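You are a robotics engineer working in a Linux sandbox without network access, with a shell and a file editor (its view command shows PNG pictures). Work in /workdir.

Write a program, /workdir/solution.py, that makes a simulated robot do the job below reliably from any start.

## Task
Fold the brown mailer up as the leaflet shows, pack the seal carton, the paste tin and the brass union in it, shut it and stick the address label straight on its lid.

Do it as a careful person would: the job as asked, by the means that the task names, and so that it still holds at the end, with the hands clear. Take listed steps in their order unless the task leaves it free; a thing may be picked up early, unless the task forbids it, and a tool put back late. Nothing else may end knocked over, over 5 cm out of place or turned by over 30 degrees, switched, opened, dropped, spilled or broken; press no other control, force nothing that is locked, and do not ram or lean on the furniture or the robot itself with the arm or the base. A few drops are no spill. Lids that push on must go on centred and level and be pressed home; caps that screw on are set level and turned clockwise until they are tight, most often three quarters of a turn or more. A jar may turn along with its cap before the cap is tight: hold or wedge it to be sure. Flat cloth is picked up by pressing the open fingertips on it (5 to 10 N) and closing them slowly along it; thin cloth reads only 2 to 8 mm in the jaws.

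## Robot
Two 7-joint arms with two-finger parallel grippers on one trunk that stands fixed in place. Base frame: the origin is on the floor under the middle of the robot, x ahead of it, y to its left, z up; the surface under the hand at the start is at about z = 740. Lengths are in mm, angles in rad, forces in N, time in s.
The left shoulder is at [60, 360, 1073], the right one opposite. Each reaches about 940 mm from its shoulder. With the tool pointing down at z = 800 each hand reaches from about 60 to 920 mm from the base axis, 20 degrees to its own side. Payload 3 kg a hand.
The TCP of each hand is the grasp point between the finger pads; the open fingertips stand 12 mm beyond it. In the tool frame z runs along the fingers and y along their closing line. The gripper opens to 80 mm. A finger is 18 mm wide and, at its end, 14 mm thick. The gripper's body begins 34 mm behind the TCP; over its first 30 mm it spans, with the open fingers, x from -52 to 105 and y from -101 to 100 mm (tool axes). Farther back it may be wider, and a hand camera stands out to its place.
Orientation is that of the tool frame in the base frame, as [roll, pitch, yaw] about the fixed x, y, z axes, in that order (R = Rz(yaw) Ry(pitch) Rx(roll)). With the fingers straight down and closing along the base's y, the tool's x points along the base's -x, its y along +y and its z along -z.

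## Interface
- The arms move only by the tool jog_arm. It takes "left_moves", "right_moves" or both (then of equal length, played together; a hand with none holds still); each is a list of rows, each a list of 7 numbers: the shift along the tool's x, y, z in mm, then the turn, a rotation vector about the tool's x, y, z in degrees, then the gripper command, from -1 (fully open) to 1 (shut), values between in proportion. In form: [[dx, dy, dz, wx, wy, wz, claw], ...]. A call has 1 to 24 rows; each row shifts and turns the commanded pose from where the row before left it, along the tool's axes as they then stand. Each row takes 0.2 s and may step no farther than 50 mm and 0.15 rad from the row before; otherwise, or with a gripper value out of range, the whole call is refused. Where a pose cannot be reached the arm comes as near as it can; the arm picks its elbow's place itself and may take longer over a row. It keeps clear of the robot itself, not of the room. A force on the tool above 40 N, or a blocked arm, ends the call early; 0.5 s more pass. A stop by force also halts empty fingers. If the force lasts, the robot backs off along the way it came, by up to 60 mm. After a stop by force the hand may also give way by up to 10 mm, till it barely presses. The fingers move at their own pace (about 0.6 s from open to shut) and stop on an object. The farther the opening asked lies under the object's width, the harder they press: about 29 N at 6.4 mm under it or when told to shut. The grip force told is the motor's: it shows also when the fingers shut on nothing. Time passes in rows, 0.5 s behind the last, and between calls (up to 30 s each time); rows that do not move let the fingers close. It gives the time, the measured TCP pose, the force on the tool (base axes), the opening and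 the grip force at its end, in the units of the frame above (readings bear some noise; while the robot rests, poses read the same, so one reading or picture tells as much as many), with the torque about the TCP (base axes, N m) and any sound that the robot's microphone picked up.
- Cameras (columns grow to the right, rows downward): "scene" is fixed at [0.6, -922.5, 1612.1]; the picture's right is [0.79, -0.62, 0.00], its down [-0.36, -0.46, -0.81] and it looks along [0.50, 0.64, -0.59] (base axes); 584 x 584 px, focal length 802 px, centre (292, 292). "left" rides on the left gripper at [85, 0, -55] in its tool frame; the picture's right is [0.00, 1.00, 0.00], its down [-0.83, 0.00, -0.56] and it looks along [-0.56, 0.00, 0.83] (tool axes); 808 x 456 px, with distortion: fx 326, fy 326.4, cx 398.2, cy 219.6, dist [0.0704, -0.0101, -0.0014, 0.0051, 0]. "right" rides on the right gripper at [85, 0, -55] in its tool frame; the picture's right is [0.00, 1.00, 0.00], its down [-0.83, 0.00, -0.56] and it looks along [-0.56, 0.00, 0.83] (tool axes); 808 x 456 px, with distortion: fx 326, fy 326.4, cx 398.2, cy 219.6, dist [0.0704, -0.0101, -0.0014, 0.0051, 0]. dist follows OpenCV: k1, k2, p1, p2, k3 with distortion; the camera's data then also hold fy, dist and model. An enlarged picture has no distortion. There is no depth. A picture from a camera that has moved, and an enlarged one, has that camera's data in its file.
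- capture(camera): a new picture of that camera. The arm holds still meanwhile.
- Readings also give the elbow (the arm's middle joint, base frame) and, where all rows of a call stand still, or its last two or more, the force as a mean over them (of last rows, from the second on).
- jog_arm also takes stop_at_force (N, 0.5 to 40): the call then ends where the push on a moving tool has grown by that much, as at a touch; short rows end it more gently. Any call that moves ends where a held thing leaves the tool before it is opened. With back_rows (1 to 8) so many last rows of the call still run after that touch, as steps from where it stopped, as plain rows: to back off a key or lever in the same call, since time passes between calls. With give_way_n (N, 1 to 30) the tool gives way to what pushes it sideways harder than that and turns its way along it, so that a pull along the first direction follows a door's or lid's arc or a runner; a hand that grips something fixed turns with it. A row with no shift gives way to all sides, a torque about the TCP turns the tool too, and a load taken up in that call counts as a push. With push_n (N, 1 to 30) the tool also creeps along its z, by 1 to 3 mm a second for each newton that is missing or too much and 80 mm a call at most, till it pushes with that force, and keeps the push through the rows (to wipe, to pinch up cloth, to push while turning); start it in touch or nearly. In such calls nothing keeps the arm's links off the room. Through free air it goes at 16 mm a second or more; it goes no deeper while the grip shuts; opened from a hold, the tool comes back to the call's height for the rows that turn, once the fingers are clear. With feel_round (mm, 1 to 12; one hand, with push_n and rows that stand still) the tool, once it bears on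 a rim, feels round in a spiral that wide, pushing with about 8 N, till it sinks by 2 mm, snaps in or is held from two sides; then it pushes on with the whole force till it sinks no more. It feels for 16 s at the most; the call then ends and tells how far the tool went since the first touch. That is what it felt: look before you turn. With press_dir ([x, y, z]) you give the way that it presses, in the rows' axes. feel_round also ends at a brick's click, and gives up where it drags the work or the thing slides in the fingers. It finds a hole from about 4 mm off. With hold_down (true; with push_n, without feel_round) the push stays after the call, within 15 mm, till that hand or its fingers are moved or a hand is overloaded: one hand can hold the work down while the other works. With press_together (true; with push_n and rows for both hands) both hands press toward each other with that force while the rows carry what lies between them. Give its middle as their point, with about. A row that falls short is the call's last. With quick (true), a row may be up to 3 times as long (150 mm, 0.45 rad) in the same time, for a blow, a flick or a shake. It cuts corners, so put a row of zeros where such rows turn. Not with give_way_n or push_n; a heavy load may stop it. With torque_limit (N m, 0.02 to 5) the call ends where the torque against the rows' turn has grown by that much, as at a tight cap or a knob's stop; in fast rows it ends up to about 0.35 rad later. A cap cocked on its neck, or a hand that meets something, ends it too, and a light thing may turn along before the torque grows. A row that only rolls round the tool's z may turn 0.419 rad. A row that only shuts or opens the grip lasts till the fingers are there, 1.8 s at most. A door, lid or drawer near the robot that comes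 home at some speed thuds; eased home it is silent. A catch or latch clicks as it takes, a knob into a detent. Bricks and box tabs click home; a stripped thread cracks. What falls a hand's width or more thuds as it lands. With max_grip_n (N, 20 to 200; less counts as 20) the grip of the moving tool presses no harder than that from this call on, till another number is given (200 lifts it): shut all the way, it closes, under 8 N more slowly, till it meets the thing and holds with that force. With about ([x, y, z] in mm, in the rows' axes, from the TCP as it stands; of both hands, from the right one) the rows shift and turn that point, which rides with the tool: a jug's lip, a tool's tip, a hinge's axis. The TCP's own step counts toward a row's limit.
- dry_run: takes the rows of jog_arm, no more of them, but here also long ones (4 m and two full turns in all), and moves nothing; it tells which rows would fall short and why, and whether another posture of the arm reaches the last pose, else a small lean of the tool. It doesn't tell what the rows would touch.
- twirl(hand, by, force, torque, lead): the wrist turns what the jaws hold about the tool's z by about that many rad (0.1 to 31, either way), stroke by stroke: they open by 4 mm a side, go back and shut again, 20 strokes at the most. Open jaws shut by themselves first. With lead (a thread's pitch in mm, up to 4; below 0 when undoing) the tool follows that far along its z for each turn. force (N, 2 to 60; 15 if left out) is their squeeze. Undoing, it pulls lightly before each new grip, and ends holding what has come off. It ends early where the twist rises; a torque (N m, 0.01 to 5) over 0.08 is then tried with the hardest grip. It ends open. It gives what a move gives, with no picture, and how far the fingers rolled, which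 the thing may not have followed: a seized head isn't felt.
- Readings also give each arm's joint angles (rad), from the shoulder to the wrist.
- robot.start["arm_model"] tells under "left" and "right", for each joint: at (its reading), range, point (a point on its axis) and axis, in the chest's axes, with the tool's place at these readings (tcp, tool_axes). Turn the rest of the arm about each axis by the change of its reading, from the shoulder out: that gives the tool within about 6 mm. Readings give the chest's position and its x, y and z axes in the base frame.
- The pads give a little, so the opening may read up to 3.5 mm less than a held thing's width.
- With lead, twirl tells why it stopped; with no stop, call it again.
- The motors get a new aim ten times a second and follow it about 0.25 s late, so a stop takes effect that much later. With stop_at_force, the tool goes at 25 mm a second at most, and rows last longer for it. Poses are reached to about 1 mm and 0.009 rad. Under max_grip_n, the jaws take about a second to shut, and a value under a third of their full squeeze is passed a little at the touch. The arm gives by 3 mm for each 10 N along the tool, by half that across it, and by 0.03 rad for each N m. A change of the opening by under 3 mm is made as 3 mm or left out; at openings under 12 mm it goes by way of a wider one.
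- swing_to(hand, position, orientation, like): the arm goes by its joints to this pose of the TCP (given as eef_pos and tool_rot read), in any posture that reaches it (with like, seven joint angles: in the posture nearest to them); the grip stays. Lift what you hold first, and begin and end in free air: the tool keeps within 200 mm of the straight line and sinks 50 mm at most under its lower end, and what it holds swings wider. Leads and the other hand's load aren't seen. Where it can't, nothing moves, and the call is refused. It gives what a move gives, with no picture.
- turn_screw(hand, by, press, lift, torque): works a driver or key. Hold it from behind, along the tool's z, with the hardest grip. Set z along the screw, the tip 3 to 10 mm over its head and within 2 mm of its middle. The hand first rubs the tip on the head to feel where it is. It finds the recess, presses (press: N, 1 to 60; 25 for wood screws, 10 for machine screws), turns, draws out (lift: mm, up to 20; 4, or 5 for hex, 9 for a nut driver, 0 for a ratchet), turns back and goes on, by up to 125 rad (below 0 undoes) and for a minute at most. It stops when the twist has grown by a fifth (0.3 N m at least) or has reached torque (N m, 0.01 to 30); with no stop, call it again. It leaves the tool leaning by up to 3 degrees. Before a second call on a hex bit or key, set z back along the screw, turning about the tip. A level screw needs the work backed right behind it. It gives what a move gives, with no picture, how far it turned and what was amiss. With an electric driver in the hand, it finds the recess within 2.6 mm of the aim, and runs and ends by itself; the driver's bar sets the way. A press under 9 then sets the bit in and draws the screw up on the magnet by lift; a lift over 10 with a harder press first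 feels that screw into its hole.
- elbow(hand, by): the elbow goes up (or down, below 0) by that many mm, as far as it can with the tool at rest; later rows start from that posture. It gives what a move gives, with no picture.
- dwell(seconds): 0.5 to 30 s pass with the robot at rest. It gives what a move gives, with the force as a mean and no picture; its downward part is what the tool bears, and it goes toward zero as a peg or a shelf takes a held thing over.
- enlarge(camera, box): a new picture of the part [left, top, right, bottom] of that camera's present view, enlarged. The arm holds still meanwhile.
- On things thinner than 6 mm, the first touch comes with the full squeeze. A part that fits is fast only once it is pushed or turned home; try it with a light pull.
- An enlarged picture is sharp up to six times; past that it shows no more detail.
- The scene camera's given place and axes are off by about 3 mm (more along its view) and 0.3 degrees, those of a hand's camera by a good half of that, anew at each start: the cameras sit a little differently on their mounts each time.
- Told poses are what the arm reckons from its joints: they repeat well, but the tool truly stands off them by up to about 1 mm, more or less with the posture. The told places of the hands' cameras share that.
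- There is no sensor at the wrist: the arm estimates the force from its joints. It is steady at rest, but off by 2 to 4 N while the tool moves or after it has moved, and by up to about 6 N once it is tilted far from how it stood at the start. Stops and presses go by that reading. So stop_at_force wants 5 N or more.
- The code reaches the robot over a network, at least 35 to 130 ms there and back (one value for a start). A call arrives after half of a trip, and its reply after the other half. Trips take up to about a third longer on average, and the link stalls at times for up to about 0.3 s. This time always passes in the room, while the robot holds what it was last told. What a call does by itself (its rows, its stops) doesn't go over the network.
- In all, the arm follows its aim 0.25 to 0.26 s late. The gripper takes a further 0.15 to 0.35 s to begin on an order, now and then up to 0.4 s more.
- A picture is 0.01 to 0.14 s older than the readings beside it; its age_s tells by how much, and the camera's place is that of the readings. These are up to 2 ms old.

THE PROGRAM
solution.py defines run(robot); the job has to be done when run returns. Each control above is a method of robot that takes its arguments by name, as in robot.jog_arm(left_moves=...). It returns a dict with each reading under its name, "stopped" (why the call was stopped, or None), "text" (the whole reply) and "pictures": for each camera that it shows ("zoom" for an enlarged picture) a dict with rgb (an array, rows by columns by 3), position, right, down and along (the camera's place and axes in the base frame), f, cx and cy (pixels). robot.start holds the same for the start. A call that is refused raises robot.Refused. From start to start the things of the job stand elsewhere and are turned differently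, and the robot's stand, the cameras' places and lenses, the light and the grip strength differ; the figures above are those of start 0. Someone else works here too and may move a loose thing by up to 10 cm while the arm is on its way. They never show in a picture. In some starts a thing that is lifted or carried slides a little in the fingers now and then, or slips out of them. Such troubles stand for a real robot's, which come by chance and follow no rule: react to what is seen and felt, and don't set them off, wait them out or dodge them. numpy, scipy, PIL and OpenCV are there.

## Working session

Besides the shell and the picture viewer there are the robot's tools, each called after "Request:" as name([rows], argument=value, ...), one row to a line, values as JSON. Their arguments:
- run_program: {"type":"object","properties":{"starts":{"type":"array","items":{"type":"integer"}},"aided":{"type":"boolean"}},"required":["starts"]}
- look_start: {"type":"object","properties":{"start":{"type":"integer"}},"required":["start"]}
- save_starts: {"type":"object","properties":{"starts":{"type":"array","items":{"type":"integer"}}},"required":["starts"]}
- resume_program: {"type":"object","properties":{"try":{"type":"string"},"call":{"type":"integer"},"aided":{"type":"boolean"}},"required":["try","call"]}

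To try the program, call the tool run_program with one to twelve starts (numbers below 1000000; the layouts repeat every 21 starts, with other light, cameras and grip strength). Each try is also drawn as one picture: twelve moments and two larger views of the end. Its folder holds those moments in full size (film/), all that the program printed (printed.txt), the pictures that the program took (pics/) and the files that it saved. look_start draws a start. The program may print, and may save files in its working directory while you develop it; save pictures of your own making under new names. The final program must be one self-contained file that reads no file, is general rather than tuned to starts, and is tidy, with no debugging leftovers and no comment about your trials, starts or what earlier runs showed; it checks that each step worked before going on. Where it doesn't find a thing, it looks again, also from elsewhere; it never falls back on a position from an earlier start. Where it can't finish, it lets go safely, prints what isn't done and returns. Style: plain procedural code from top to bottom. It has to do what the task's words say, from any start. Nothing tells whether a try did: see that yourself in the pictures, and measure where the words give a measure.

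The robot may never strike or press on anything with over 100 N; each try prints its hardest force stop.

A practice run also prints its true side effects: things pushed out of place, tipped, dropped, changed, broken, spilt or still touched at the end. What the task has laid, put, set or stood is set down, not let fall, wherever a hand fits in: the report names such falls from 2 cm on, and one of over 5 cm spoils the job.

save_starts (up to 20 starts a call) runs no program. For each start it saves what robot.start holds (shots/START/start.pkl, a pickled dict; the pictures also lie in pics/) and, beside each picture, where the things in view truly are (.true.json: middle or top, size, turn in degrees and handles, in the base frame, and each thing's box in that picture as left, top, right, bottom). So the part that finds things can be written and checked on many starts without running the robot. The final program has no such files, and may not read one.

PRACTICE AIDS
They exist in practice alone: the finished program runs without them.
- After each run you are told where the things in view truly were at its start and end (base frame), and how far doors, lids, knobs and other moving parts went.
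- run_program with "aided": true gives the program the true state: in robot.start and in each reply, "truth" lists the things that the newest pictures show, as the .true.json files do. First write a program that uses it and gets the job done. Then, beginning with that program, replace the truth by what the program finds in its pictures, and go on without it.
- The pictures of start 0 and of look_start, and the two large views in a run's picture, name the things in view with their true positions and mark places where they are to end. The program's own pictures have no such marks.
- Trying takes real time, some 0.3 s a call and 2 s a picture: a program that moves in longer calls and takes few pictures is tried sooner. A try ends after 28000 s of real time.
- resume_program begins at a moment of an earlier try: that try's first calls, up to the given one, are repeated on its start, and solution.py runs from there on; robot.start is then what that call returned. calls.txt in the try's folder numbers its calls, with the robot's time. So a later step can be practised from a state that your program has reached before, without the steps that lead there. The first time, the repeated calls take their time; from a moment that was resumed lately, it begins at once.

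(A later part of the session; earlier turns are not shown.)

```bash
cd /workdir; cat src/a_base.py src/b_see.py
```

```text
from types import SimpleNamespace

import cv2
import numpy as np
from scipy.spatial.transform import Rotation as Rot

# Sides are +1 (right) and -1 (left). The mailer's frame has its origin on the table under the middle of
# the bottom panel, x along the long side to the right, y toward the lid and z up.
HAND = {1: "right", -1: "left"}
TIP, THICK, WIDE = 12.3, 14.3, 18.0     # fingertip beyond the TCP, its thickness and its width
NARROW, OPEN = 6.0, 78.0                # jaw openings for pushing with both fingers or with one
HALF = 53.5                             # middle of the bottom to the front and back creases
Z = np.array([0.0, 0.0, 1.0])
FAR, SIDE = 960.0, 520.0                 # how far ahead and to either side the job's things are sought
SIZE = {"seal carton": (60, 40), "paste tin": (49, 49), "brass union": (46, 20)}

S = SimpleNamespace(robot=None, read={}, aim={}, gap={}, table=740.0, edge=440.0,
                    origin=np.zeros(3), axes=np.eye(3), goods={})


class Failed(Exception):
    """A step could not be brought to its end."""


class Stopped(Failed):
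    """A move ended early."""


def spin(axis, degrees):
    axis = np.asarray(axis, float)
    return Rot.from_rotvec(np.radians(degrees) * axis / np.linalg.norm(axis)).as_matrix()


def unit(degrees):
    return np.array([np.cos(np.radians(degrees)), np.sin(np.radians(degrees))])


def heading(v):
    return float(np.degrees(np.arctan2(v[1], v[0])))


def wrap(degrees, period=360.0):
    return (degrees + period / 2) % period - period / 2


# ---------------------------------------------------------------- moving the arms

def note(reply):
    S.read.update({k: v for k, v in reply.items() if k != "pictures"})
    return reply


def measured(s):
    h = HAND[s]
    return np.array(S.read[h + "_eef_pos"], float), Rot.from_euler("xyz", S.read[h + "_tool_rot"]).as_matrix()


def force(s):
    return np.array(S.read[HAND[s] + "_wrist_force"], float)


def opening(s):
    return S.read[HAND[s] + "_opening"]


def claw(gap):
    return float(np.clip(1 - gap / 40, -1, 1))


def move(s, *poses, step=45.0, still=0, **options):
    """Take one hand through poses (point, axes, opening); None keeps a part."""
    p, R = S.aim[s]
    rows = []
    for pose in poses:
        q, Q, gap = (tuple(pose) + (None, None))[:3]
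        q = p if q is None else np.asarray(q, float)
        Q = R if Q is None else Q
        S.gap[s] = S.gap[s] if gap is None else gap
        w = Rot.from_matrix(R.T @ Q).as_rotvec()
        n = max(1, int(np.ceil(max(np.linalg.norm(q - p) / step, np.linalg.norm(w) / 0.14))))
        for _ in range(n):
            rows.append([*map(float, R.T @ (q - p) / n), *map(float, np.degrees(w) / n), claw(S.gap[s])])
            R = R @ Rot.from_rotvec(w / n).as_matrix()
        p, R = q, Q
    rows += [[0.0] * 6 + [claw(S.gap[s])]] * still
    for i in range(0, len(rows), 24):
        reply = note(S.robot.jog_arm(**{HAND[s] + "_moves": rows[i:i + 24]}, **options))
        if reply["stopped"] or "out of reach" in reply["text"]:
            debug_stop(s, reply, p)
            for side in (HAND if reply["stopped"] else [s]):
                S.aim[side] = measured(side)
            raise Stopped(reply["stopped"] or "the %s hand did not reach its pose" % HAND[s])
    S.aim[s] = p, R


def jaws(s, gap):
    return move(s, (None, None, gap), still=3)


def wait(seconds):
    note(S.robot.dwell(seconds=seconds))


def press(s, newtons, hold=False):
    """Creep along the fingers till they push with this force; with hold the push stays on."""
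    for last in (False, False, True):
        try:
            return move(s, still=6, push_n=newtons, **({"hold_down": True} if hold else {}))
        except Stopped:
            if last:
                raise


def back_off(s, distance=40.0):
    """Draw the hand back along its fingers, and take its aim from where it then stands."""
    p, R = S.aim[s]
    move(s, (p - distance * R[:, 2],), step=20, still=1)
    S.aim[s] = measured(s)


def upright(camera):
    """Fingers straight down, with the hand's camera toward this direction of the base frame."""
    x = np.array([camera[0], camera[1], 0.0]) / np.hypot(camera[0], camera[1])
    return np.column_stack([x, np.cross(-Z, x), -Z])


def tilt_of(R):
    axis = np.cross(-Z, R[:, 2])
    return axis / max(np.linalg.norm(axis), 1e-9) * np.arccos(np.clip(-R[2, 2], -1, 1))


def travel(s, pose):
    """Go straight to a pose in free air. The wrist turns by way of the outward side, clear of its stop."""
    (p, R), (q, Q) = S.aim[s], pose[:2]
    tilts = [tilt_of(A) for A in (R, Q)]
    turns = [(s * (heading(Rot.from_rotvec(-t).apply(A[:, 0])) - 180) + 75) % 360 - 75
             for t, A in zip(tilts, (R, Q))]
    n = int(abs(turns[1] - turns[0]) // 30) + 1
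    way = [(p + (q - p) * u, Rot.from_rotvec(tilts[0] + (tilts[1] - tilts[0]) * u).as_matrix()
            @ upright(unit(180 + s * (turns[0] + (turns[1] - turns[0]) * u))), *pose[2:])
           for u in np.arange(1, n + 1) / n]
    return move(s, *way)


# ---------------------------------------------------------------- poses in the mailer's frame

def place_mailer(x, y, yaw):
    S.origin, S.axes = np.array([x, y, S.table]), spin(Z, yaw)


def at(x, y, z):
    return S.origin + S.axes @ [x, y, z]


def tool(camera, lean=(0, 0)):
    """Tool axes with the camera toward one direction and the hand leaning toward another by so many degrees."""
    R = upright(S.axes @ [*camera, 0])
    if np.hypot(*lean) > 0:
        R = spin(np.cross(Z, S.axes @ [*lean, 0]), np.hypot(*lean)) @ R
    return R


def tips(point, R, gap, finger=None, depth=0.0):
    """The pose with the middle of the fingertips at a point, or else with the tip of the finger that lies
    toward a given direction there, at some depth behind its pad."""
    p = at(*point) - TIP * R[:, 2]
    if finger is not None:
        p = p - R[:, 1] * np.sign(R[:, 1] @ S.axes @ [*finger, 0]) * (gap / 2 + depth)
    return p, R, gap


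def swung(pose, pivot, axis, degrees):
    """A pose turned about an axis of the mailer's frame."""
    T, c = spin(S.axes @ axis, degrees), at(*pivot)
    return (c + T @ (pose[0] - c), T @ pose[1], *pose[2:])


def drawn_back(pose, distance):
    return (pose[0] - distance * pose[1][:, 2], *pose[1:])


def aside(s, R=None, gap=None):
    """Bring a hand to its waiting place beside the mailer and turn it there."""
    hub = at(s * 290, 0, 130)
    if np.linalg.norm(S.aim[s][0] - hub) > 5:
        move(s, (np.append(S.aim[s][0][:2], max(S.aim[s][0][2], hub[2])),))
    travel(s, (hub, S.aim[s][1] if R is None else R, gap))


# ---------------------------------------------------------------- seeing
# A thing is a list of convex pieces. It is found by moving its outline over the pictures till it covers as
# many pixels of its colour, and as few others, as it can.

def block(x, y, z):
    return np.array([(a, b, c) for a in x for b in y for c in z], float)


def prism(outline, low, high):
    return np.array([(x, y, z) for x, y in outline for z in (low, high)], float)


def placed(pieces, x, y, yaw, z=0.0):
    R = spin(Z, yaw)
    return [piece @ R.T + [x, y, S.table + z] for piece in pieces]


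def cover(view, pieces):
    """The pixels of a view that these pieces cover."""
    mask = np.zeros(view.shape, np.uint8)
    for piece in pieces:
        q = (piece - view.position) @ view.lens
        if q[:, 2].max() > 20:
            u = np.clip(q[:, :2] / np.maximum(q[:, 2:], 20) * view.focal + view.centre, -8000, 8000)
            cv2.fillConvexPoly(mask, cv2.convexHull((u * 16).astype(np.int32)), 1, shift=4)
    return mask


def robot_pieces(s):
    """What can hide things from a hand's camera: its own fingers, and the other hand with its forearm."""
    def fingers(side):
        half = opening(side) / 2
        return [prism([(-12, k * (half - 3)), (12, k * (half - 3))], 14, 14).tolist()
                + block((-12, 12), (k * (half - 3), k * (half + 17)), (-8, 14)).tolist()
                + block((-14, 14), (k * half, k * (half + 34)), (-36,)).tolist() for k in (1, -1)]

    (p, R), (q, Q) = measured(s), measured(-s)
    cube = block(*[(-1, 1)] * 3)
    hand = [block((-56, 25), (-105, 105), (-32, -110)), block((0, 114), (-18, 18), (-45, -110)),
            block((-60, 60), (-60, 60), (-110, -280))]
    forearm = np.vstack([q - 212 * Q[:, 2] + 95 * cube, S.read[HAND[-s] + "_elbow"] + 80 * cube])
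    return ([np.array(piece) @ R.T + p for piece in fingers(s)]
            + [np.array(piece) @ Q.T + q for piece in fingers(-s) + hand] + [forearm])


def rate(value, low, high):
    return np.clip(2 * (value - low) / (high - low) - 1, -1, 1).astype(np.float32)


def look(s):
    """A picture from a hand's camera, with each pixel rated from -1 to 1 for the colours of the job."""
    shot = note(S.robot.capture(camera=HAND[s]))["pictures"][HAND[s]]
    focal = np.array([shot["f"], shot.get("fy", shot["f"])])
    centre = np.array([shot["cx"], shot["cy"]]) - 0.5
    matrix = np.array([[focal[0], 0, centre[0]], [0, focal[1], centre[1]], [0, 0, 1]])
    rgb = np.dstack([shot["rgb"], np.ones(shot["rgb"].shape[:2])]).astype(np.float32)
    rgb = cv2.undistort(rgb, matrix, np.array(shot.get("dist", np.zeros(5)), float))
    view = SimpleNamespace(shape=rgb.shape[:2], position=np.array(shot["position"], float), focal=focal,
                           centre=centre, lens=np.column_stack([shot["right"], shot["down"], shot["along"]]))
    rows, columns = np.indices(view.shape)
    rays = np.dstack([(columns - centre[0]) / focal[0], (rows - centre[1]) / focal[1], np.ones(view.shape)])
    rays = rays @ view.lens.T
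    view.reach = (view.position[2] - S.table) / np.maximum(-rays[..., 2], 1e-3)
    view.ground = view.position[:2] + rays[..., :2] * view.reach[..., None]
    view.clear = (rgb[..., 3] > 0.99) & (cover(view, robot_pieces(s)) == 0)
    x, y = view.ground[..., 0], view.ground[..., 1]
    known = view.clear & (x > S.edge + 4) & (x < FAR) & (np.abs(y) < SIDE)

    red, green, blue = np.log(cv2.GaussianBlur(rgb[..., :3], (0, 0), 0.7) + 6).transpose(2, 0, 1)
    bare = known & (green >= np.percentile(green[known], 35))
    bare &= red - blue <= np.percentile((red - blue)[bare], 8) + 0.14
    red, green, blue = (c - np.median(c[bare]) for c in (red, green, blue))
    view.light = green
    yellow = (green - blue) - 1.5 * (red - green)
    view.rated = {"card": np.minimum(rate(red - blue, 0.06, 0.28), rate(red - green, 0.0, 0.12)) * known,
                  "blue": rate(blue - red, 0.05, 0.45) * known,
                  "yellow": rate(yellow, 0.08, 0.32) * known,
                  "dark": np.minimum(rate(green, -0.2, -0.5), rate(red - blue, 0.12, -0.04)) * known,
                  "white": rate(green, -0.55, -0.05) * known}
    return view


def score(views, layers):
    return sum(float(view.rated[colour][cover(view, pieces) > 0].sum()) for view in views for colour, pieces in layers)
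```

```bash
cd /workdir; cat src/c_fold.py src/d_goods.py
```

```text
# ---------------------------------------------------------------- folding

X = np.array([1.0, 0.0, 0.0])
Y = np.array([0.0, 1.0, 0.0])
FRONT_CREASE, BACK_CREASE = (0, -HALF, 1.5), (0, HALF, 1.5)


def fold_front():
    """Take the overhanging front wall by its faces, start the back crease with it, then stand it up."""
    def held(angle, gap=0.0):
        return swung((at(62, -HALF, 54.5), tool((1, 0)), gap), FRONT_CREASE, X, 90 - angle)

    stay = tips((-66, 74, 8), tool((0, 1), (-14, 12)), 14)
    travel(-1, drawn_back(stay, 120))
    move(-1, drawn_back(stay, 12))
    move(-1, stay, step=6)
    press(-1, 12, hold=True)
    report("held")
    fork = (at(62, -HALF - 50, 1.5), held(20)[1], 30)
    aside(1, tool((1, 0)), 30)
    move(1, (at(110, -115, 110),), (at(62, -135, 60), held(55)[1]), drawn_back(fork, 40))
    move(1, fork, step=10)
    move(1, held(20, 14), step=6, still=1)
    jaws(1, 0)
    report("fork")
    move(1, *[swung(held(20), BACK_CREASE, X, -a) for a in range(5, 56, 5)])
    wait(3)
    report("base up")
    move(1, *[swung(held(20), BACK_CREASE, X, -a) for a in range(50, 24, -5)])
    back_off(-1, 110)
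    aside(-1)
    move(1, *[swung(held(20), BACK_CREASE, X, -a) for a in range(20, -1, -5)])
    report("base down")
    move(1, *[held(a) for a in range(27, 119, 7)])
    wait(5)
    report("front up")
    move(1, *[held(a) for a in range(112, 69, -7)])
    jaws(1, 40)
    back_off(1, 90)
    aside(1)
    report("front rest")


def fold_back():
    """Push the lid over toward the front till the back wall is folded far enough to stand by itself."""
    def behind(radius, angle, gap=OPEN, lean=10):
        y, z = np.array([HALF, 1.5]) + radius * unit(angle) + 1.5 * unit(angle - 90)
        return tips((-20, y, z), tool((-1, 0), (0, lean)), gap, (0, -1), THICK)

    stay = tips((180, 0, 14), tool((1, 0), (20, 0)), 70)
    travel(1, drawn_back(stay, 120))
    move(1, drawn_back(stay, 12))
    move(1, stay, step=6)
    press(1, 14, hold=True)
    start = behind(222, 10, NARROW, 0)
    travel(-1, (start[0] + 130 * Z, *start[1:]))
    move(-1, start)
    report("behind")
    move(-1, *[behind(205, a, NARROW, 0) for a in (14, 20, 26, 32, 40)], step=12)
    report("40")
    move(-1, *[behind(200, a, NARROW, 0) for a in (48, 56, 64, 72, 80)], step=15)
    over = [(197, 90), (195, 100), (195, 110), (195, 120), (195, 128), (190, 135), (150, 138), (100, 139), (52, 139)]
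    move(-1, *[behind(r, a, gap) for (r, a), gap in zip(over, (20, 35, 50, 65) + (OPEN,) * 5)], step=15)
    report("139")
    move(-1, behind(47, 152), step=2)
    wait(10)
    report("overfold")
    move(-1, behind(52, 139), step=4)
    move(-1, *[behind(*o) for o in over[::-1]], behind(195, 80), behind(200, 70), step=15)
    back_off(-1, 70)
    move(-1, (at(-200, 100, 270),))
    aside(-1)
    back_off(1, 100)
    report("back rest")


def wall_hold(s, gap=0.0):
    """The pose in which a hand holds the upright front wall, leaning away from the other hand."""
    return at(s * 52, -HALF, 44), tool((s, 0), (s * 25, 0)), gap


def take_front_wall(s, leaning):
    grip = swung(wall_hold(s, 60), FRONT_CREASE, X, leaning)
    aside(s, grip[1], 60)
    high = drawn_back(grip, 70)
    move(s, (high[0] - 25 * S.axes[:, 1],), (drawn_back(grip, 30)[0] - 8 * S.axes[:, 1],))
    move(s, grip, step=12)
    jaws(s, 0)
    move(s, wall_hold(s), step=4)
    move(s, (wall_hold(s)[0] - 2 * Z,), step=1.5)
    report("wall taken")


def carry_mailer(s, x, y):
    """Slide the mailer by its held front wall to a place, square to the robot."""
    place_mailer(x, y, -90)
    move(s, (wall_hold(s)[0] + Z, wall_hold(s)[1]), step=8)
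    move(s, (wall_hold(s)[0] - 2 * Z,), step=1.5)


def leave_front_wall(s):
    jaws(s, 40)
    move(s, (drawn_back(S.aim[s], 70)[0] - 12 * S.axes[:, 1],), step=20)
    aside(s)


def around(hinge, radius, angle):
    """Where the middle of a fingertip stands when it pushes a flap to this angle: outward, and off its wall."""
    normal = unit(angle - 90)
    return np.array([hinge, 0]) + radius * unit(angle) + normal * (1.5 + np.abs(normal) @ [THICK / 2, WIDE / 2])


def fold_front_ear(s):
    def pushing(angle):
        x, off = around(90, 33, angle)
        return tips((s * x, off - HALF, 31), tool((0, -1)), OPEN, (-s, 0), THICK / 2)

    aside(s, tool((0, -1)), OPEN)
    move(s, drawn_back(pushing(-25), 70), pushing(-25))
    move(s, *[pushing(a) for a in range(-10, 161, 10)], step=8)
    wait(8)
    report("front ear")
    move(s, *[pushing(a) for a in range(150, 59, -15)], step=10)
    back_off(s, 70)
    report("front ear rest")


def fold_back_ear(s):
    """The wing above the ear bars the way round, so the ear is first pulled forward from the side."""
    def pulling(x, off):
        return tips((s * x, HALF - off, 14), tool((s, 0), (s * 30, 0)), OPEN, (0, 1))

    def pushing(angle):
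        x, off = around(90, 33, angle)
        wall = np.interp(angle, [90, 160], [86, 66])
        y, z = np.array([HALF, 1.5]) + 24 * unit(180 - wall) * [-1, 1] + off * unit(90 + wall)
        return tips((s * x, y, z), tool((0, -1), (0, -25)), OPEN, (-s, 0), THICK / 2)

    aside(s, pulling(0, 0)[1], OPEN)
    move(s, drawn_back(pulling(170, -24), 70), pulling(170, -24))
    move(s, pulling(124, -24), pulling(124, 10), pulling(120, 25), pulling(113, 37), step=10)
    wait(3)
    report("pulled")
    move(s, pulling(124, 20), pulling(170, 15), step=15)
    back_off(s, 80)
    aside(s, pushing(0)[1], OPEN)
    outside = (pushing(35)[0] + s * 35 * S.axes[:, 0], *pushing(35)[1:])
    move(s, drawn_back(outside, 60), outside)
    report("pull rest")
    move(s, *[pushing(a) for a in range(40, 161, 10)], step=8)
    wait(8)
    report("back ear")
    move(s, *[pushing(a) for a in range(150, 59, -15)], step=10)
    back_off(s, 80)
    report("back ear rest")


def on_flap(outer, over, along):
    """A point on the outer face of the inner side wall, with the outer wall at one angle and the inner wall
    turned over from it by another."""
    return (np.array([93.3, 1.5]) + 57.9 * unit(outer) + 6.9 * unit(outer + min(over, 90))
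            + along * unit(outer + over) + 1.5 * unit(outer + over - 90))


def side_pose(s, point, gap, lean, finger, depth=0.0, y=-6):
    return tips((s * point[0], y, point[1]), tool((0, -1), (s * lean, 0)), gap, (s * finger, 0), depth)


def raise_side(s):
    """Tip the blank by the held front wall, get a finger under the side flap and fold it up."""
    aside(s, side_pose(s, (0, 0), OPEN, 30, 1)[1], OPEN)
    hold = wall_hold(-s)
    move(-s, (hold[0] + S.axes @ [0, 4, 32], hold[1]), step=6)
    report("tipped")
    move(s, side_pose(s, (250, 70), OPEN, 30, 1, y=-28), side_pose(s, (240, 12), OPEN, 30, 1, y=-28))
    move(s, side_pose(s, (203, 11), OPEN, 30, 1, y=-28), step=15)
    move(-s, (hold[0] + 5 * Z,), step=6)
    move(-s, (hold[0] - 2 * Z,), step=1.5)
    report("under")
    up = ((20, 0, OPEN, 30), (32, 6, OPEN, 30), (45, 14, 60, 30), (58, 24, 40, 25), (70, 36, 35, 20))
    way = [side_pose(s, on_flap(a, b, 42), gap, lean, 1) for a, b, gap, lean in up]
    move(s, *way, step=10)
    report("side up")
    move(s, *way[::-1][:4], side_pose(s, (245, 55), OPEN, 30, 1), step=15)
    back_off(s, 80)
    report("side rest")


def stand_back_wall(s):
    def behind(y, z):
        return tips((s * 55, y, z), tool((0, -1)), OPEN, (-s, 0), THICK / 2)

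    aside(s, tool((0, -1)), OPEN)
    move(s, (at(s * 280, -20, 250),), behind(165, 240), behind(165, 180))
    move(s, behind(100, 188), behind(47, 192), step=10)
    report("erect")
    move(s, behind(75, 192), step=10)
    move(s, behind(75, 240), (at(s * 280, -20, 250),))


def close_side(s):
    """Roll the side flap over the ears, squeeze its tabs to their slots and press them home."""
    def inner(point, gap, lean):
        return side_pose(s, point, gap, lean, -1, THICK)

    aside(s, inner((0, 0), 55, 22)[1], 55)
    move(s, inner((235, 110), 55, 22), inner((235, 40), 55, 22))
    move(s, *[inner(on_flap(a, b, 57) - [0, 14], 55, 22) for a, b in ((30, 0), (45, 5), (60, 8), (75, 10), (88, 12))],
         *[inner(on_flap(90, b, 46), 55, 22) for b in (30, 50, 65)], step=10)
    report("over")
    for over, lean, outside in ((78, 25, 102), (90, 25, 97), (100, 22, 95.5), (110, 19, 95.5), (120, 16, 95.5),
                                (135, 9, 95.5), (150, 0, 95.5)):
        point = on_flap(90, over, 37)
        move(s, side_pose(s, point, (outside - point[0]) / unit(lean)[0], lean, -1), step=6, still=1)
    report("150")
    move(s, side_pose(s, (96, 24), 26, -8, 1), step=6, still=2)
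    move(s, (side_pose(s, (95, 24), 16, -8, 1)[0], None, 0), step=6, still=4)
    report("squeeze")
    for newtons in (18, 28):
        move(s, still=7, push_n=newtons, max_grip_n=20)
    report("squeeze 2")
    move(s, (None, None, 30), still=3, max_grip_n=200)
    back_off(s, 70)
    top = tips((s * 88, -6, 70), tool((0, -1)), NARROW, (s, 0), THICK / 2)
    move(s, drawn_back(top, 25), still=3)
    move(s, top, step=8)
    for newtons in (10, 20):
        press(s, newtons)
        report("top")
    wait(2)
    back_off(s, 35)
    move(s, (at(s * 150, -6, 130),))
    report("side done")


# ---------------------------------------------------------------- the goods

SHOULDER = np.array([60.0, 360.0])


def grasp(spot, closing, lean, height, gap):
    """The left hand's pose over a spot, closing along a heading and leaning toward its camera."""
    camera = unit(170 + wrap(closing + 90 - 170, 180))
    R = spin(np.cross(Z, [*camera, 0]), lean) @ upright(camera)
    return np.array([*spot, S.table + height + 6]) - (TIP - 6) * R[:, 2], R, gap


def pick(name, closing, width, lean):
    spot = S.goods[name][0]
    travel(-1, grasp(spot, closing, lean, 60, width + 16))
    move(-1, grasp(spot, closing, lean, 5, None), step=15)
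    move(-1, (None, None, 0), still=7, max_grip_n=20)
    move(-1, (S.aim[-1][0] + 24 * Z,), step=12)
    report("picked", ())


def park(name, place):
    spot, yaw = S.goods[name]
    long, short = SIZE[name]
    away = heading(spot - SHOULDER)
    closing, width = min((yaw, long), (yaw + 90, short), key=lambda c: abs(wrap(c[0] - away - 90, 180)))
    if long == short:
        closing = away + 90
    lean = np.clip((np.linalg.norm(spot - SHOULDER) - 770) / 3.5, 0, 26)
    pick(name, closing, width, lean)
    move(-1, grasp(place, closing, lean, 29, 0), step=30)
    move(-1, grasp(place, closing, lean, 6, 0), step=8)
    move(-1, (None, None, width + 16), still=3, max_grip_n=200)
    move(-1, (S.aim[-1][0] + 55 * Z,))
    S.goods[name] = np.array(place, float), yaw


def pack(name, x, y, lean):
    spot, yaw = S.goods[name]
    closing, width = (yaw + 90, SIZE[name][1]) if name == "seal carton" else (yaw, SIZE[name][0])
    pick(name, 90 if name == "paste tin" else closing, width, lean)

    def inside(x, y, z):
        return tips((x, y, z), tool((0, -1), (0, -lean)), 0)

    low = 18.5 + 0.43 * lean
    travel(-1, inside(-255, 110, 30))
    move(-1, inside(-255, y, 30), inside(-205, y - 15, 34))
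    move(-1, inside(-200, y - 15, 82), inside(x, y - 0.16 * lean * 6, 82))
    move(-1, inside(x, y, low + 5), step=20)
    move(-1, inside(x, y, low), step=3)
    move(-1, (None, None, width + 6), still=3, max_grip_n=200)
    report("packed", ("left",))
    move(-1, drawn_back(S.aim[-1], 62), step=20)
    move(-1, (at(-255, -30, 100),), (at(-255, 110, 90),))
```

```bash
cd /workdir; cat src/e_shut.py src/f_label.py src/y_debug.py src/z_run.py
```

```text
# ---------------------------------------------------------------- shutting

LID_CREASE = np.array([55.5, 59.8])     # y and z, with the back wall standing
LID, TUCK = 103.4, 51.3


def take_side_wall(s):
    grip = tips((s * 90, -24, 34), tool((0, -1), (0, -22)), 40)
    aside(s, grip[1], 40)
    move(s, (at(s * 200, -60, 110),), drawn_back(grip, 55))
    move(s, grip, step=12)
    jaws(s, 0)
    move(s, (grip[0] - 2 * Z,), step=1.5)


def leave_side_wall(s):
    jaws(s, 40)
    back_off(s, 55)
    move(s, (at(s * 200, -60, 110),))
    aside(s)


def fold_wing(s):
    def pushing(angle):
        x, off = around(82, 38, angle)
        give = np.interp(angle, [0, 60, 90, 150], [0, -4, 0, 6])
        R = tool((0, -1), (s * 25, np.interp(angle, [100, 150], [0, -15])))
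        return tips((s * x, LID_CREASE[0] - off + give, LID_CREASE[1] + 50), R, OPEN, (-s, 0), THICK / 2)

    aside(s, pushing(0)[1], OPEN)
    move(s, (pushing(-25)[0] + s * 50 * S.axes[:, 0],), pushing(-25))
    move(s, *[pushing(a) for a in range(-10, 81, 10)], step=8)
    report("wing 80")
    move(s, *[pushing(a) for a in range(90, 161, 10)], step=8)
    wait(8)
    report("wing")
    move(s, *[pushing(a) for a in range(150, 59, -15)], step=10)
    aside(s)
    report("wing rest")


def backstop(s, off=0.0, x=60):
    """A fingertip behind the back wall, which keeps the mailer from sliding away."""
    return tips((s * x, HALF + 9 + off, 48), tool((0, -1), (s * 28, 25)), 60, (-s, 0), THICK / 2)


def set_backstop(s):
    aside(s, backstop(s)[1], 60)
    move(s, (backstop(s, 25)[0] + S.axes @ [s * 90, 0, 20],), backstop(s, 15))
    move(s, backstop(s), step=5)


def leave_backstop(s):
    move(s, backstop(s, 15), (backstop(s, 25)[0] + S.axes @ [s * 90, 0, 20],))
    aside(s)


def fold_tuck():
    """Take the tuck flap by its faces and roll it forward."""
    crease = (-5, LID_CREASE[0] - 2, LID_CREASE[1] + LID + 0.5)

    def held(angle, gap=0.0):
        return swung((at(*crease) + 36 * Z, tool((1, 0), (25, 0)), gap), crease, X, angle)

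    aside(1, tool((1, 0)), 60)
    move(1, (at(200, 45, 250),), drawn_back(held(0, 60), 45))
    move(1, held(0, 60), step=12)
    jaws(1, 0)
    move(1, *[held(a) for a in range(5, 46, 5)])
    report("tuck 45")
    move(1, *[held(a) for a in range(50, 89, 4)])
    wait(6)
    report("tuck")
    move(1, *[held(a) for a in range(80, 47, -8)])
    jaws(1, 30)
    back_off(1, 45)
    move(1, (S.aim[1][0] + 50 * Z,))
    report("tuck rest")


def on_tuck(lid, tuck, along):
    return LID_CREASE + LID * unit(90 + lid) + along * unit(90 + lid + tuck) + 1.5 * unit(lid + tuck)


def guiding(lid, tuck):
    """The pose in which a fingertip on the tuck flap holds the lid and the flap at these angles."""
    y, z = on_tuck(lid, tuck, 23)
    z += THICK * max(0, np.tan(np.radians(90 - min(lid + tuck, 90))))
    lean = np.interp(lid + tuck, [90, 160], [32, 5]), np.interp(lid + tuck, [110, 170], [0, -27])
    return tips((-41, y, z + 3), tool((1, 0), lean), 30, (0, 1), THICK)


def shut_lid():
    start = guiding(0, 48)
    move(1, (start[0] + S.axes @ [40, 0, 30], *start[1:]), (start[0] + 12 * Z,))
    move(1, start, guiding(12, 50), guiding(25, 53), step=5)
    move(1, guiding(36, 62), step=4)
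    move(-1, backstop(-1, 4, 50), backstop(-1, 4, 37), backstop(-1, 0, 37), step=6)
    report("36")
    for lid, tuck in ((43, 75), (48, 90), (51, 103), (54, 112), (62, 113), (69, 110), (75, 105)):
        move(1, guiding(lid, tuck), step=4)
        report("%d %d" % (lid, tuck))
    wait(3)
    move(1, (S.aim[1][0] + S.axes @ [0, -22, 2],), step=5)
    report("free")
    top = tips((-10, -42, 120), tool((1, 0), (10, 0)), 30, (0, 1), THICK / 2)
    move(1, (S.aim[1][0] + 55 * Z,), top)
    report("above")
    move(1, (top[0] - 50 * Z,), step=6)
    report("lid low")
    press(1, 12)
    wait(10)
    report("lid pressed")
    back_off(1, 60)
    leave_backstop(-1)
    report("lid rest")


# ---------------------------------------------------------------- the label

LABEL = (54.0, 74.0)
SLANT = 38.0                            # how far the fingers point down while they hold the label
LID_TOP = 60.0


def label_hold(point, along, gap):
    """The right hand's pose with its fingertips at a point, pointing along a heading and closing from above."""
    ahead = np.append(unit(along), 0)
    R = spin(np.cross(ahead, Z), 90 - SLANT) @ upright(unit(along - 90))
    return point - TIP * R[:, 2], R, gap


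def peel_label(centre, along):
    ahead = np.append(unit(along), 0)
    bite = centre - 21 * ahead + 6 * Z
    travel(1, label_hold(bite - 50 * ahead + 70 * Z, along, 34))
    move(1, label_hold(bite - 35 * ahead, along, 34))
    move(1, label_hold(bite, along, 34), step=10)
    move(1, (None, None, 0), still=5)
    show("grip")
    move(1, *[label_hold(bite + 11 * k * Z + 0.6 * k * k * ahead, along, 0) for k in (1, 2, 3, 4)], step=3)
    move(1, (S.aim[1][0] + 30 * Z,), step=8)
    show("free")


def stick_label():
    """Lay the label down from its far end, pin it there with the left hand and draw the right one out."""
    def held(y, z, gap=0):
        return label_hold(at(0, LABEL[1] / 2 + y, LID_TOP + z), heading(S.axes[:, 1]), gap)

    pin = tips((-8, 26, LID_TOP + 12), tool((-1, 0), (-35, 12)), 70, (0, -1), THICK / 2)
    aside(-1, pin[1], 70)
    move(1, held(-44, 90), step=25)
    move(1, held(-44, 46), step=10)
    move(1, held(-44, 39), held(-49, 32), held(-54, 22), held(-57, 13), step=2)
    show("low")
    move(-1, drawn_back(pin, 70), drawn_back(pin, 15))
    move(-1, (pin[0] - 9 * Z,), step=3)
    move(-1, (pin[0] - 12 * Z,), step=1)
    show("pinned")
    move(1, held(-57, 13, 8), still=3)
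    move(1, held(-66, 15, 10), held(-85, 15, 12), step=2)
    show("back")
    move(1, held(-110, 35, 12), step=10)
    move(-1, (pin[0] + 10 * Z,), step=5)
    back_off(-1, 70)
    aside(-1)
    show("off")


def smooth_label():
    def over(y, gap, z=10):
        return tips((0, y, LID_TOP + z), tool((0, -1)), gap)

    travel(1, over(28, NARROW, 60))
    for gap, row in ((NARROW, (28, 10, -9, -27)), (26, (-27, -9, 10, 28))):
        for y in row:
            move(1, over(y, gap), step=15)
            move(1, over(y, gap, 3), step=4)
            press(1, 8)
            back_off(1, 10)
    show("smooth")
    aside(1)


np.set_printoptions(precision=1, suppress=True, linewidth=200)
D = SimpleNamespace(truth={}, fresh={})
_note = note
def note(reply):
    if reply.get("truth"):
        D.fresh = {t["name"]: t for t in reply["truth"]}; D.truth.update(D.fresh)
    for l in reply.get("text", "").split("\n"):
        if l.startswith("heard"): print("   ", l)
    if "left_joint angles" in reply:
        with open("joints.txt", "a") as f: print("%.1f" % reply["time"], np.array(reply["left_joint angles"]), np.array(reply["right_joint angles"]), file=f)
    return _note(reply)
def debug_stop(s, reply, p):
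    known = ('time', 'left_', 'right_', 'chest', 'left joints', 'right joints', 'stop')
    print("  !!", HAND[s], "t=%.0f" % reply["time"], (reply["stopped"] or "")[:90], "err", S.axes.T @ (measured(s)[0] - p),
          [l[55:170] for l in reply["text"].split("\n") if not l.startswith(known)], np.array(S.read[HAND[s] + "_joint angles"]))
    D.n = getattr(D, "n", 0) + 1
    if D.n > 4: raise Failed("too many stops")
def short(n): return n[13:].replace("right ", "R").replace("left ", "L").replace(" wall", "").replace("front", "f").replace("back", "b").replace(" ear", "E").replace("lid wing", "wing").replace("wall ", "")
def report(tag, cams=("left", "right")):
    seen = {}
    for c in cams:
        note(S.robot.capture(camera=c)); seen.update(D.fresh)
    m = D.truth["brown mailer"]
    print("%-14s t=%.0f" % (tag, S.read["time"]), " ".join("%s=%.0f" % (short(n), t["now"]) for n, t in sorted(seen.items()) if "now" in t and abs(t["now"]) > 1.5 and abs(t["now"] - 90) > (3.5 if "ear" in n or "inner" in n or "outer" in n or "top" in n else -1)),
          "| d", (S.axes.T @ (np.array(m["centre"]) - S.origin)).round(), m["yaw"], m["tilt"], "L", (S.axes.T @ force(-1)).round(), "R", (S.axes.T @ force(1)).round(), "o %.0f %.0f" % (opening(-1), opening(1)), "q3 %.1f %.1f" % (S.read["left_joint angles"][2], S.read["right_joint angles"][2]))
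PIV = {'back wall': (0, 53.5), 'front wall': (0, -53.5), 'left outer wall': (-93.3, 0), 'right outer wall': (93.3, 0)}
def true_pose():
    T = {}
    for c in ("scene", "left", "right"):
        note(S.robot.capture(camera=c)); T.update(D.fresh)
    a = [(0, 0)]; b = [D.truth['brown mailer']['centre'][:2]]
    for n, p in PIV.items():
        if 'brown mailer ' + n in T: a.append(p); b.append(T['brown mailer ' + n]['pivot'][:2])
    a = np.array(a, float); b = np.array(b, float); th = D.truth['brown mailer']['yaw']
    if len(a) > 2:
        A = a - a.mean(0); B = b - b.mean(0); th = np.degrees(np.arctan2((A[:, 0] * B[:, 1] - A[:, 1] * B[:, 0]).sum(), (A * B).sum()))
    place_mailer(*(b.mean(0) - spin(Z, th)[:2, :2] @ a.mean(0)), th)
    print("pose", S.origin[:2], round(th, 1))
def begin(robot):
    S.robot = robot; note(robot.start)
    for s in HAND:
        S.aim[s] = measured(s); S.gap[s] = 0 if S.read[HAND[s] + "_grasp_force"] > 15 else opening(s)
def true_goods():
    for n in SIZE:
        if n in D.truth: S.goods[n] = np.array(D.truth[n]["centre"][:2]), D.truth[n]["yaw"]
def dev_drag(goal):
    for _ in range(4):
        d = np.array(goal) - S.origin[:2]
        if np.linalg.norm(d) < 6: break
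        p = tips((0, 0, 8), tool((0, -1)), OPEN)
        travel(1, drawn_back(p, 120)); move(1, drawn_back(p, 12)); move(1, p, step=6); press(1, 10)
        move(1, (S.aim[1][0] + [*(d * min(1.45, 150 / np.linalg.norm(d))), 0],), step=10, push_n=10); back_off(1, 150); true_pose()
def dev_pack():
    for a in (("brass union",15,-31,0),("paste tin",31,7,10),("seal carton",-36,-8,0)):
        for k in range(5):
            true_pose(); true_goods(); print(a[0], S.goods[a[0]])
            if abs(S.axes.T @ (np.append(S.goods[a[0]][0], 0) - S.origin))[0] < 85: break
            try: pack(*a); break
            except Stopped as e:
                D.n = 0; move(-1, (S.aim[-1][0] + 60 * Z, None, 60), max_grip_n=200)
def show(tag, box=None):
    note(S.robot.capture(camera="left")); note(S.robot.capture(camera="right"))
    t = D.truth["address label"]; p, R = measured(1)
    print(tag, "t=%.0f" % S.read["time"], t["centre"], t["size"], t["yaw"], t["tilt"], t["foot_top_z"], "tip", p + TIP * R[:, 2], "F", force(1), "o %.1f" % opening(1), np.array(S.read["right_joint angles"]))
def run(robot):
    begin(robot); true_pose()
    f = D.truth["address label"]; c = np.array(f["centre"])
    aside(1); aside(-1)
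    peel_label(c, f["yaw"] + 90); stick_label(); true_pose(); smooth_label(); true_pose()
```

```bash
cd /workdir; cat tmp/off.py tmp/v1.py tmp/geo.py; sed -n 1,80p tmp/fake.py; ls shots/0 shots/0/pics; cat shots/0/pics/000_scene.true.json | head -c 3000
```

```text
"offline vision helper: feeds saved pictures to look()"
import sys,glob,json,pickle,cv2,numpy as np
from scipy.spatial.transform import Rotation as Rot
sys.path.insert(0,'/workdir/tmp')
def code():
    g={};exec(''.join(open(f).read() for f in sorted(glob.glob('/workdir/src/[a-x]_*.py'))),g);return g
class Rb:
    def __init__(s,d): s.d=d
    def capture(s,camera): return s.d
def shot_views(g,start,sides=(1,-1)):
    d=pickle.load(open(f'/workdir/shots/{start}/start.pkl','rb'));g['S'].robot=Rb(d);out=[]
    for s in sides:
        v=g['look'](s);v.rgb=und(d['pictures'][g['HAND'][s]],v);out.append(v)
    return out
def pkl_view(g,f):
    s,d=pickle.load(open(f,'rb'));g['S'].robot=Rb(d);v=g['look'](s);v.rgb=und(d['pictures'][g['HAND'][s]],v);v.truth={t['name']:t for t in d.get('truth',[])};return v
def und(P,v):
    K=np.array([[v.focal[0],0,v.centre[0]],[0,v.focal[1],v.centre[1]],[0,0,1]]);return cv2.undistort(np.ascontiguousarray(P['rgb']),K,np.array(P['dist']))
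def feat(v,keys): 
    return np.dstack([((v.rated[k]+1)*127).astype(np.uint8) for k in keys])
def sheet(ims,cols,w,out='/workdir/tmp/a.png'):
    ims=[cv2.resize(i,(w,int(i.shape[0]*w/i.shape[1])),interpolation=cv2.INTER_AREA) for i in ims];ims+=[0*ims[0]]*(-len(ims)%cols)
    cv2.imwrite(out,np.vstack([np.hstack(ims[k:k+cols]) for k in range(0,len(ims),cols)])[:,:,::-1])
def outline(g,v,pieces,im=None,col=(255,0,0)):
    im=v.rgb.copy() if im is None else im
    c,_=cv2.findContours(g['cover'](v,pieces),cv2.RETR_LIST,cv2.CHAIN_APPROX_NONE);cv2.drawContours(im,c,-1,col,1);return im
from off import *
g=code();ims=[]
for s in (0,6,7,10,13,16,20,23):
    for v in shot_views(g,s): ims+=[v.rgb,feat(v,('card','yellow','blue'))]
sheet(ims,4,420)
import json,numpy as np,pickle,cv2
from collections import defaultdict
D=defaultdict(list)
def load(s):
    T={}
    for c in ['scene','left','right']:
        for t in json.load(open(f'shots/{s}/pics/000_{c}.true.json'))['things']: T.setdefault(t['name'],t)
    return T
if __name__=='__main__':
  for s in range(21):
    T=load(s)
    m=T['brown mailer']; c=np.array(m['centre']); a=np.radians(m['yaw'])
    R=np.array([[np.cos(a),np.sin(a),0],[-np.sin(a),np.cos(a),0],[0,0,1]])
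    for n,t in T.items():
        if 'pivot' in t:
            h=R@(np.array(t['handles'][0])-c) if 'handles' in t else np.zeros(3)
            D[n].append(np.r_[R@(np.array(t['centre'])-c),R@(np.array(t['pivot'])-c),R@np.array(t['axis']),h])
    f=T.get('label feeder'); l=T['address label']
    if f:
        a=np.radians(f['yaw']);R=np.array([[np.cos(a),np.sin(a),0],[-np.sin(a),np.cos(a),0],[0,0,1]])
        print(s,'label in feeder',R@(np.array(l['centre'])-f['centre']))
  np.set_printoptions(precision=1,suppress=True,linewidth=200)
  for n in sorted(D): print(f'{n:36s}',len(D[n]),np.mean(D[n],0), np.std(D[n],0).max().round(1))
"offline kinematic robot: integrates rows, tracks IK, logs worst clearances between report() tags"
import sys,pickle,numpy as np
sys.path.insert(0,'/workdir/tmp')
import arm
from arm import frames,Q0,LO,HI,MI,spheres,hpts,hdist,std
from scipy.spatial.transform import Rotation as Rot
def ik(h,p,R,q,n=6):
    if h=='left': p=MI@p;R=MI@R@MI
    q=q.copy()
    for i in range(n):
        F=frames(q);T=F[-1];e=np.r_[(p-T[:3,3])/300,Rot.from_matrix(R@T[:3,:3].T).as_rotvec()]
        Fa=np.array(F[:7]);J=np.r_[(np.cross(Fa[:,:3,2],T[:3,3]-Fa[:,:3,3])/300).T,Fa[:,:3,2].T]
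        Ji=J.T@np.linalg.inv(J@J.T+1e-3*np.eye(6));d=Ji@e+(np.eye(7)-np.linalg.pinv(J)@J)@((Q0-q)*[1,1,1,1,1,1,0]*0.08*(i<n-2))
        q=np.clip(q+d*min(1,0.3/max(1e-9,abs(d).max())),LO,HI)
    T=frames(q)[-1]
    return q,np.linalg.norm(p-T[:3,3])+Rot.from_matrix(R@T[:3,:3].T).magnitude()*57
class Fake:
    class Refused(Exception): pass
    def __init__(s,start=5,obst=None):
        d=pickle.load(open(f'/workdir/shots/{start}/start.pkl','rb'));s.start=d;s.obst=obst
        s.P={h:[np.array(d[h+'_eef_pos'],float),Rot.from_euler('xyz',d[h+'_tool_rot']).as_matrix(),80.] for h in('left','right')}
        s.q={h:std(d[h+'_joint angles']) for h in s.P};s.t=0;s.reset();s.calls=0;s.c={}
        for h in s.P: s.cache(h)
    def cache(s,h): s.c[h]=(spheres(h,s.q[h]),hpts(*s.P[h],step=20),hpts(*s.P[h],step=40,which=(0,1,2)))
    def reset(s): s.w=dict(link=999,hlink=999,hand=999,low=999,lim=9,err=0,obst=999,q2=9)
    def reply(s):
        r=dict(stopped=None,text='',time=s.t);s.calls+=1
        for h,(p,R,o) in s.P.items():
            q=s.q[h];r.update({h+'_eef_pos':p.copy(),h+'_tool_rot':Rot.from_matrix(R).as_euler('xyz'),h+'_opening':max(o,3),h+'_wrist_force':[0,0,0],h+'_grasp_force':37 if o<1 else 0,h+'_joint angles':[q[0],q[1],q[2],-q[3],q[4],np.pi-q[5],q[6]-np.pi/4]})
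        return r
    def check(s,h,err):
        s.cache(h);(a,pa,_),(b,pb,_)=s.c['left'],s.c['right'];w=s.w;L,R=s.P['left'],s.P['right']
        w['link']=min(w['link'],(np.linalg.norm(a[:,None,:3]-b[None,:,:3],axis=2)-a[:,None,3]-b[None,:,3]).min())
        w['hlink']=min(w['hlink'],(hdist(a[:,:3],*R)-a[:,3]).min(),(hdist(b[:,:3],*L)-b[:,3]).min())
        if np.linalg.norm(L[0]-R[0])<300: w['hand']=min(w['hand'],hdist(pa,*R).min())
        sp,pp,pts=s.c[h];pts=pts[pts[:,0]>425];sp2=sp[sp[:,0]+sp[:,3]>425]
        w['low']=min([w['low']]+list(pts[:,2]-740)+list(sp2[:,2]-sp2[:,3]-740))
        w['lim']=min(w['lim'],np.minimum(s.q[h]-LO,HI-s.q[h]).min());w['err']=max(w['err'],err);w['q2']=min(w['q2'],s.q[h][1])
        if s.obst is not None:
            X=s.obst() if callable(s.obst) else s.obst
            w['obst']=min(w['obst'],hdist(X,*s.P[h],which=(0,1,2,3)).min(),(np.linalg.norm(X[:,None]-sp[None,:,:3],axis=2)-sp[None,:,3]).min())
    def jog_arm(s,left_moves=None,right_moves=None,**k):
        for h,rows in(('left',left_moves),('right',right_moves)):
            for r in rows or []:
                assert np.linalg.norm(r[:3])<=50 and np.radians(np.linalg.norm(r[3:6]))<=.15
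                P=s.P[h];P[0]=P[0]+P[1]@r[:3];P[1]=P[1]@Rot.from_rotvec(np.radians(r[3:6])).as_matrix();P[2]=40*(1-r[6])
                if any(r[:6]): s.q[h],e=ik(h,P[0],P[1],s.q[h]);s.check(h,e)
                s.t+=.2
        s.t+=.6;return s.reply()
    def dwell(s,seconds): s.t+=seconds;return s.reply()
    def capture(s,camera): return s.reply()
def load(start=5,**k):
    import glob
    g={};src=''.join(open(f).read() for f in sorted(glob.glob('/workdir/src/[a-x]_*.py')));exec(src,g);rb=Fake(start,**k);S=g['S'];S.robot=rb;g['note'](rb.start)
    for s in(1,-1): S.aim[s]=g['measured'](s);S.gap[s]=80
    def report(tag,*a,**k):
        w=rb.w;bad=[n for n,l in(('link',-10),('hlink',14),('hand',6),('low',5),('lim',.1),('obst',4),('q2',.08)) if w[n]<l]+['err']*int(w['err']>2)
        if bad or g.get('ALL'): print('%-16s'%tag,{n:round(float(v),2 if n in('lim','q2') else None) for n,v in w.items() if v<900},bad)
        rb.reset()
    g['report']=report;g['debug_stop']=lambda *a:None
    return g,rb

import cv2
def rot(ax,d): return Rot.from_rotvec(np.radians(d)*np.array(ax,float)).as_matrix()
def rectp(x0,x1,y0,y1): return [(x0,y0),(x1,y0),(x1,y1),(x0,y1)]
def samp(poly,st=7):
    P=np.array(poly,float);out=[]
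    for a,b in zip(P,np.roll(P,-1,0)): out+=list(np.linspace(a,b,int(np.linalg.norm(b-a)/st)+2))
    lo,hi=P.min(0),P.max(0)
    out+=[(x,y) for x in np.arange(lo[0],hi[0],18) for y in np.arange(lo[1],hi[1],18) if cv2.pointPolygonTest(P.astype(np.float32),(float(x),float(y)),False)>0]
    return np.c_[np.array(out),np.full(len(out),1.5)]
def mailer(f=0,b=0,lid=0,tuck=0,fe=(0,0),be=(0,0),wing=(0,0),side=((0,0,0),(0,0,0))):
    "points in the mailer frame; pairs are (left,right)"
    def T(P,piv,ax,d): return (P-piv)@rot(ax,d).T+piv
    B=lambda P:T(P,np.array([0,53.5,1.5]),(1,0,0),b);L=lambda P:B(T(P,np.array([0,111.8,1.5]),(1,0,0),lid));F=lambda P:T(P,np.array([0,-53.5,1.5]),(1,0,0),-f)
    out=[samp(rectp(-93.3,93.3,-53.5,53.5)),F(samp(rectp(-90,90,-112.5,-53.5))),B(samp(rectp(-90,90,53.5,111.8))),L(samp(rectp(-82,82,111.8,215.2))),
         L(T(samp([(-77,215),(77,215),(77,252),(63,266.5),(-63,266.5),(-77,252)]),np.array([0,215.2,1.5]),(1,0,0),tuck))]
    for i,m in enumerate((np.array([-1,1,1]),np.ones(3))):
        H=lambda P,x,d:T(P,np.array([x,0,1.5]),(0,-1,0),d)
        ear=samp([(90,109.5),(114,108),(139.5,94),(139.5,60),(136,56.5),(90,56.5)]);o,t,n=side[i]
shots/0:
pics
start.pkl

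shots/0/pics:
000_left.json
000_left.png
000_left.true.json
000_right.json
000_right.png
000_right.true.json
000_scene.json
000_scene.png
000_scene.true.json
{"time_s": 0.0, "things": [{"name": "brown mailer", "centre": [615.0, 38.0, 741.0], "size": [186.0, 107.0, 3.0], "yaw": 151.0, "tilt": 0, "foot_top_z": [740.0, 743.0], "box": [170, 292, 281, 340]}, {"name": "seal carton", "centre": [514.0, 244.0, 748.0], "size": [60.0, 40.0, 17.0], "yaw": -179.0, "tilt": 0, "foot_top_z": [740.0, 757.0], "box": [97, 267, 137, 294]}, {"name": "brown mailer inside", "top": [613.0, 34.0, 743.0], "size": [142.0, 80.0], "yaw": 151.0}, {"name": "paste tin", "centre": [788.0, 240.0, 748.0], "size": [49.0, 49.0, 17.0], "yaw": -9.0, "tilt": 0, "foot_top_z": [740.0, 757.0], "box": [226, 223, 250, 243]}, {"name": "brass union", "centre": [579.0, 282.0, 748.0], "size": [46.0, 20.0, 17.0], "yaw": -79.0, "tilt": 0, "foot_top_z": [740.0, 757.0], "box": [126, 251, 148, 268]}, {"name": "address label", "centre": [790.0, -362.0, 815.0], "size": [54.0, 74.0, 0.0], "yaw": -81.0, "tilt": 0, "foot_top_z": [815.0, 816.0], "box": [440, 339, 496, 378]}, {"name": "brown mailer left lid wing", "centre": [625.0, -156.0, 741.0], "handles": [[637.0, -175.0, 741.0]], "moves": "turns", "axis": [-0.49, -0.87, 0.0], "pivot": [608.0, -143.0, 741.0], "now": 0.0, "shut_open": [90.0, 0.0], "box": [280, 351, 318, 390]}, {"name": "brown mailer tuck flap", "centre": [498.0, -173.0, 741.0], "handles": [[489.0, -188.0, 741.0]], "moves": "turns", "axis": [-0.87, 0.49, 0.0], "pivot": [510.0, -150.0, 741.0], "now": -0.0, "shut_open": [90.0, 0.0], "box": [188, 392, 290, 427]}, {"name": "brown mailer lid", "centre": [535.0, -105.0, 741.0], "moves": "turns", "axis": [-0.87, 0.49, 0.0], "pivot": [560.0, -60.0, 741.0], "now": -0.0, "shut_open":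 [90.0, 0.0], "box": [182, 350, 291, 405]}, {"name": "brown mailer left back ear", "centre": [674.0, -88.0, 741.0], "handles": [[692.0, -94.0, 741.0]], "moves": "turns", "axis": [-0.49, -0.87, 0.0], "pivot": [653.0, -79.0, 741.0], "now": 0.0, "shut_open": [90.0, 0.0], "box": [280, 326, 312, 349]}, {"name": "brown mailer back wall", "centre": [574.0, -34.0, 741.0], "moves": "turns", "axis": [-0.87, 0.49, 0.0], "pivot": [589.0, -9.0, 741.0], "now": -0.0, "shut_open": [90.0, 0.0], "box": [175, 328, 285, 362]}, {"name": "brown mailer left outer wall", "centre": [722.0, -22.0, 741.0], "moves": "turns", "axis": [-0.49, -0.87, 0.0], "pivot": [696.0, -8.0, 741.0], "now": -0.0, "shut_open": [90.0, 0.0], "box": [272, 289, 315, 329]}, {"name": "brown mailer left wall top", "centre": [750.0, -37.0, 741.0], "moves": "turns", "axis": [-0.49, -0.87, 0.0], "pivot": [747.0, -36.0, 741.0], "now": 0.0, "shut_open": [90.0, 0.0], "box": [304, 290, 318, 324]}, {"name": "brown mailer right lid wing", "centre": [445.0, -55.0, 741.0], "handles": [[422.0, -55.0, 741.0]], "moves": "turns", "axis": [0.49, 0.87, 0.0], "pivot": [464.0, -64.0, 741.0], "now": 0.0, "shut_open": [90.0, 0.0], "box": [152, 361, 185, 402]}, {"name": "brown mailer left inner wall", "centre": [778.0, -53.0, 741.0], "handles": [[796.0, -63.0, 741.0]], "moves": "turns", "axis": [-0
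```

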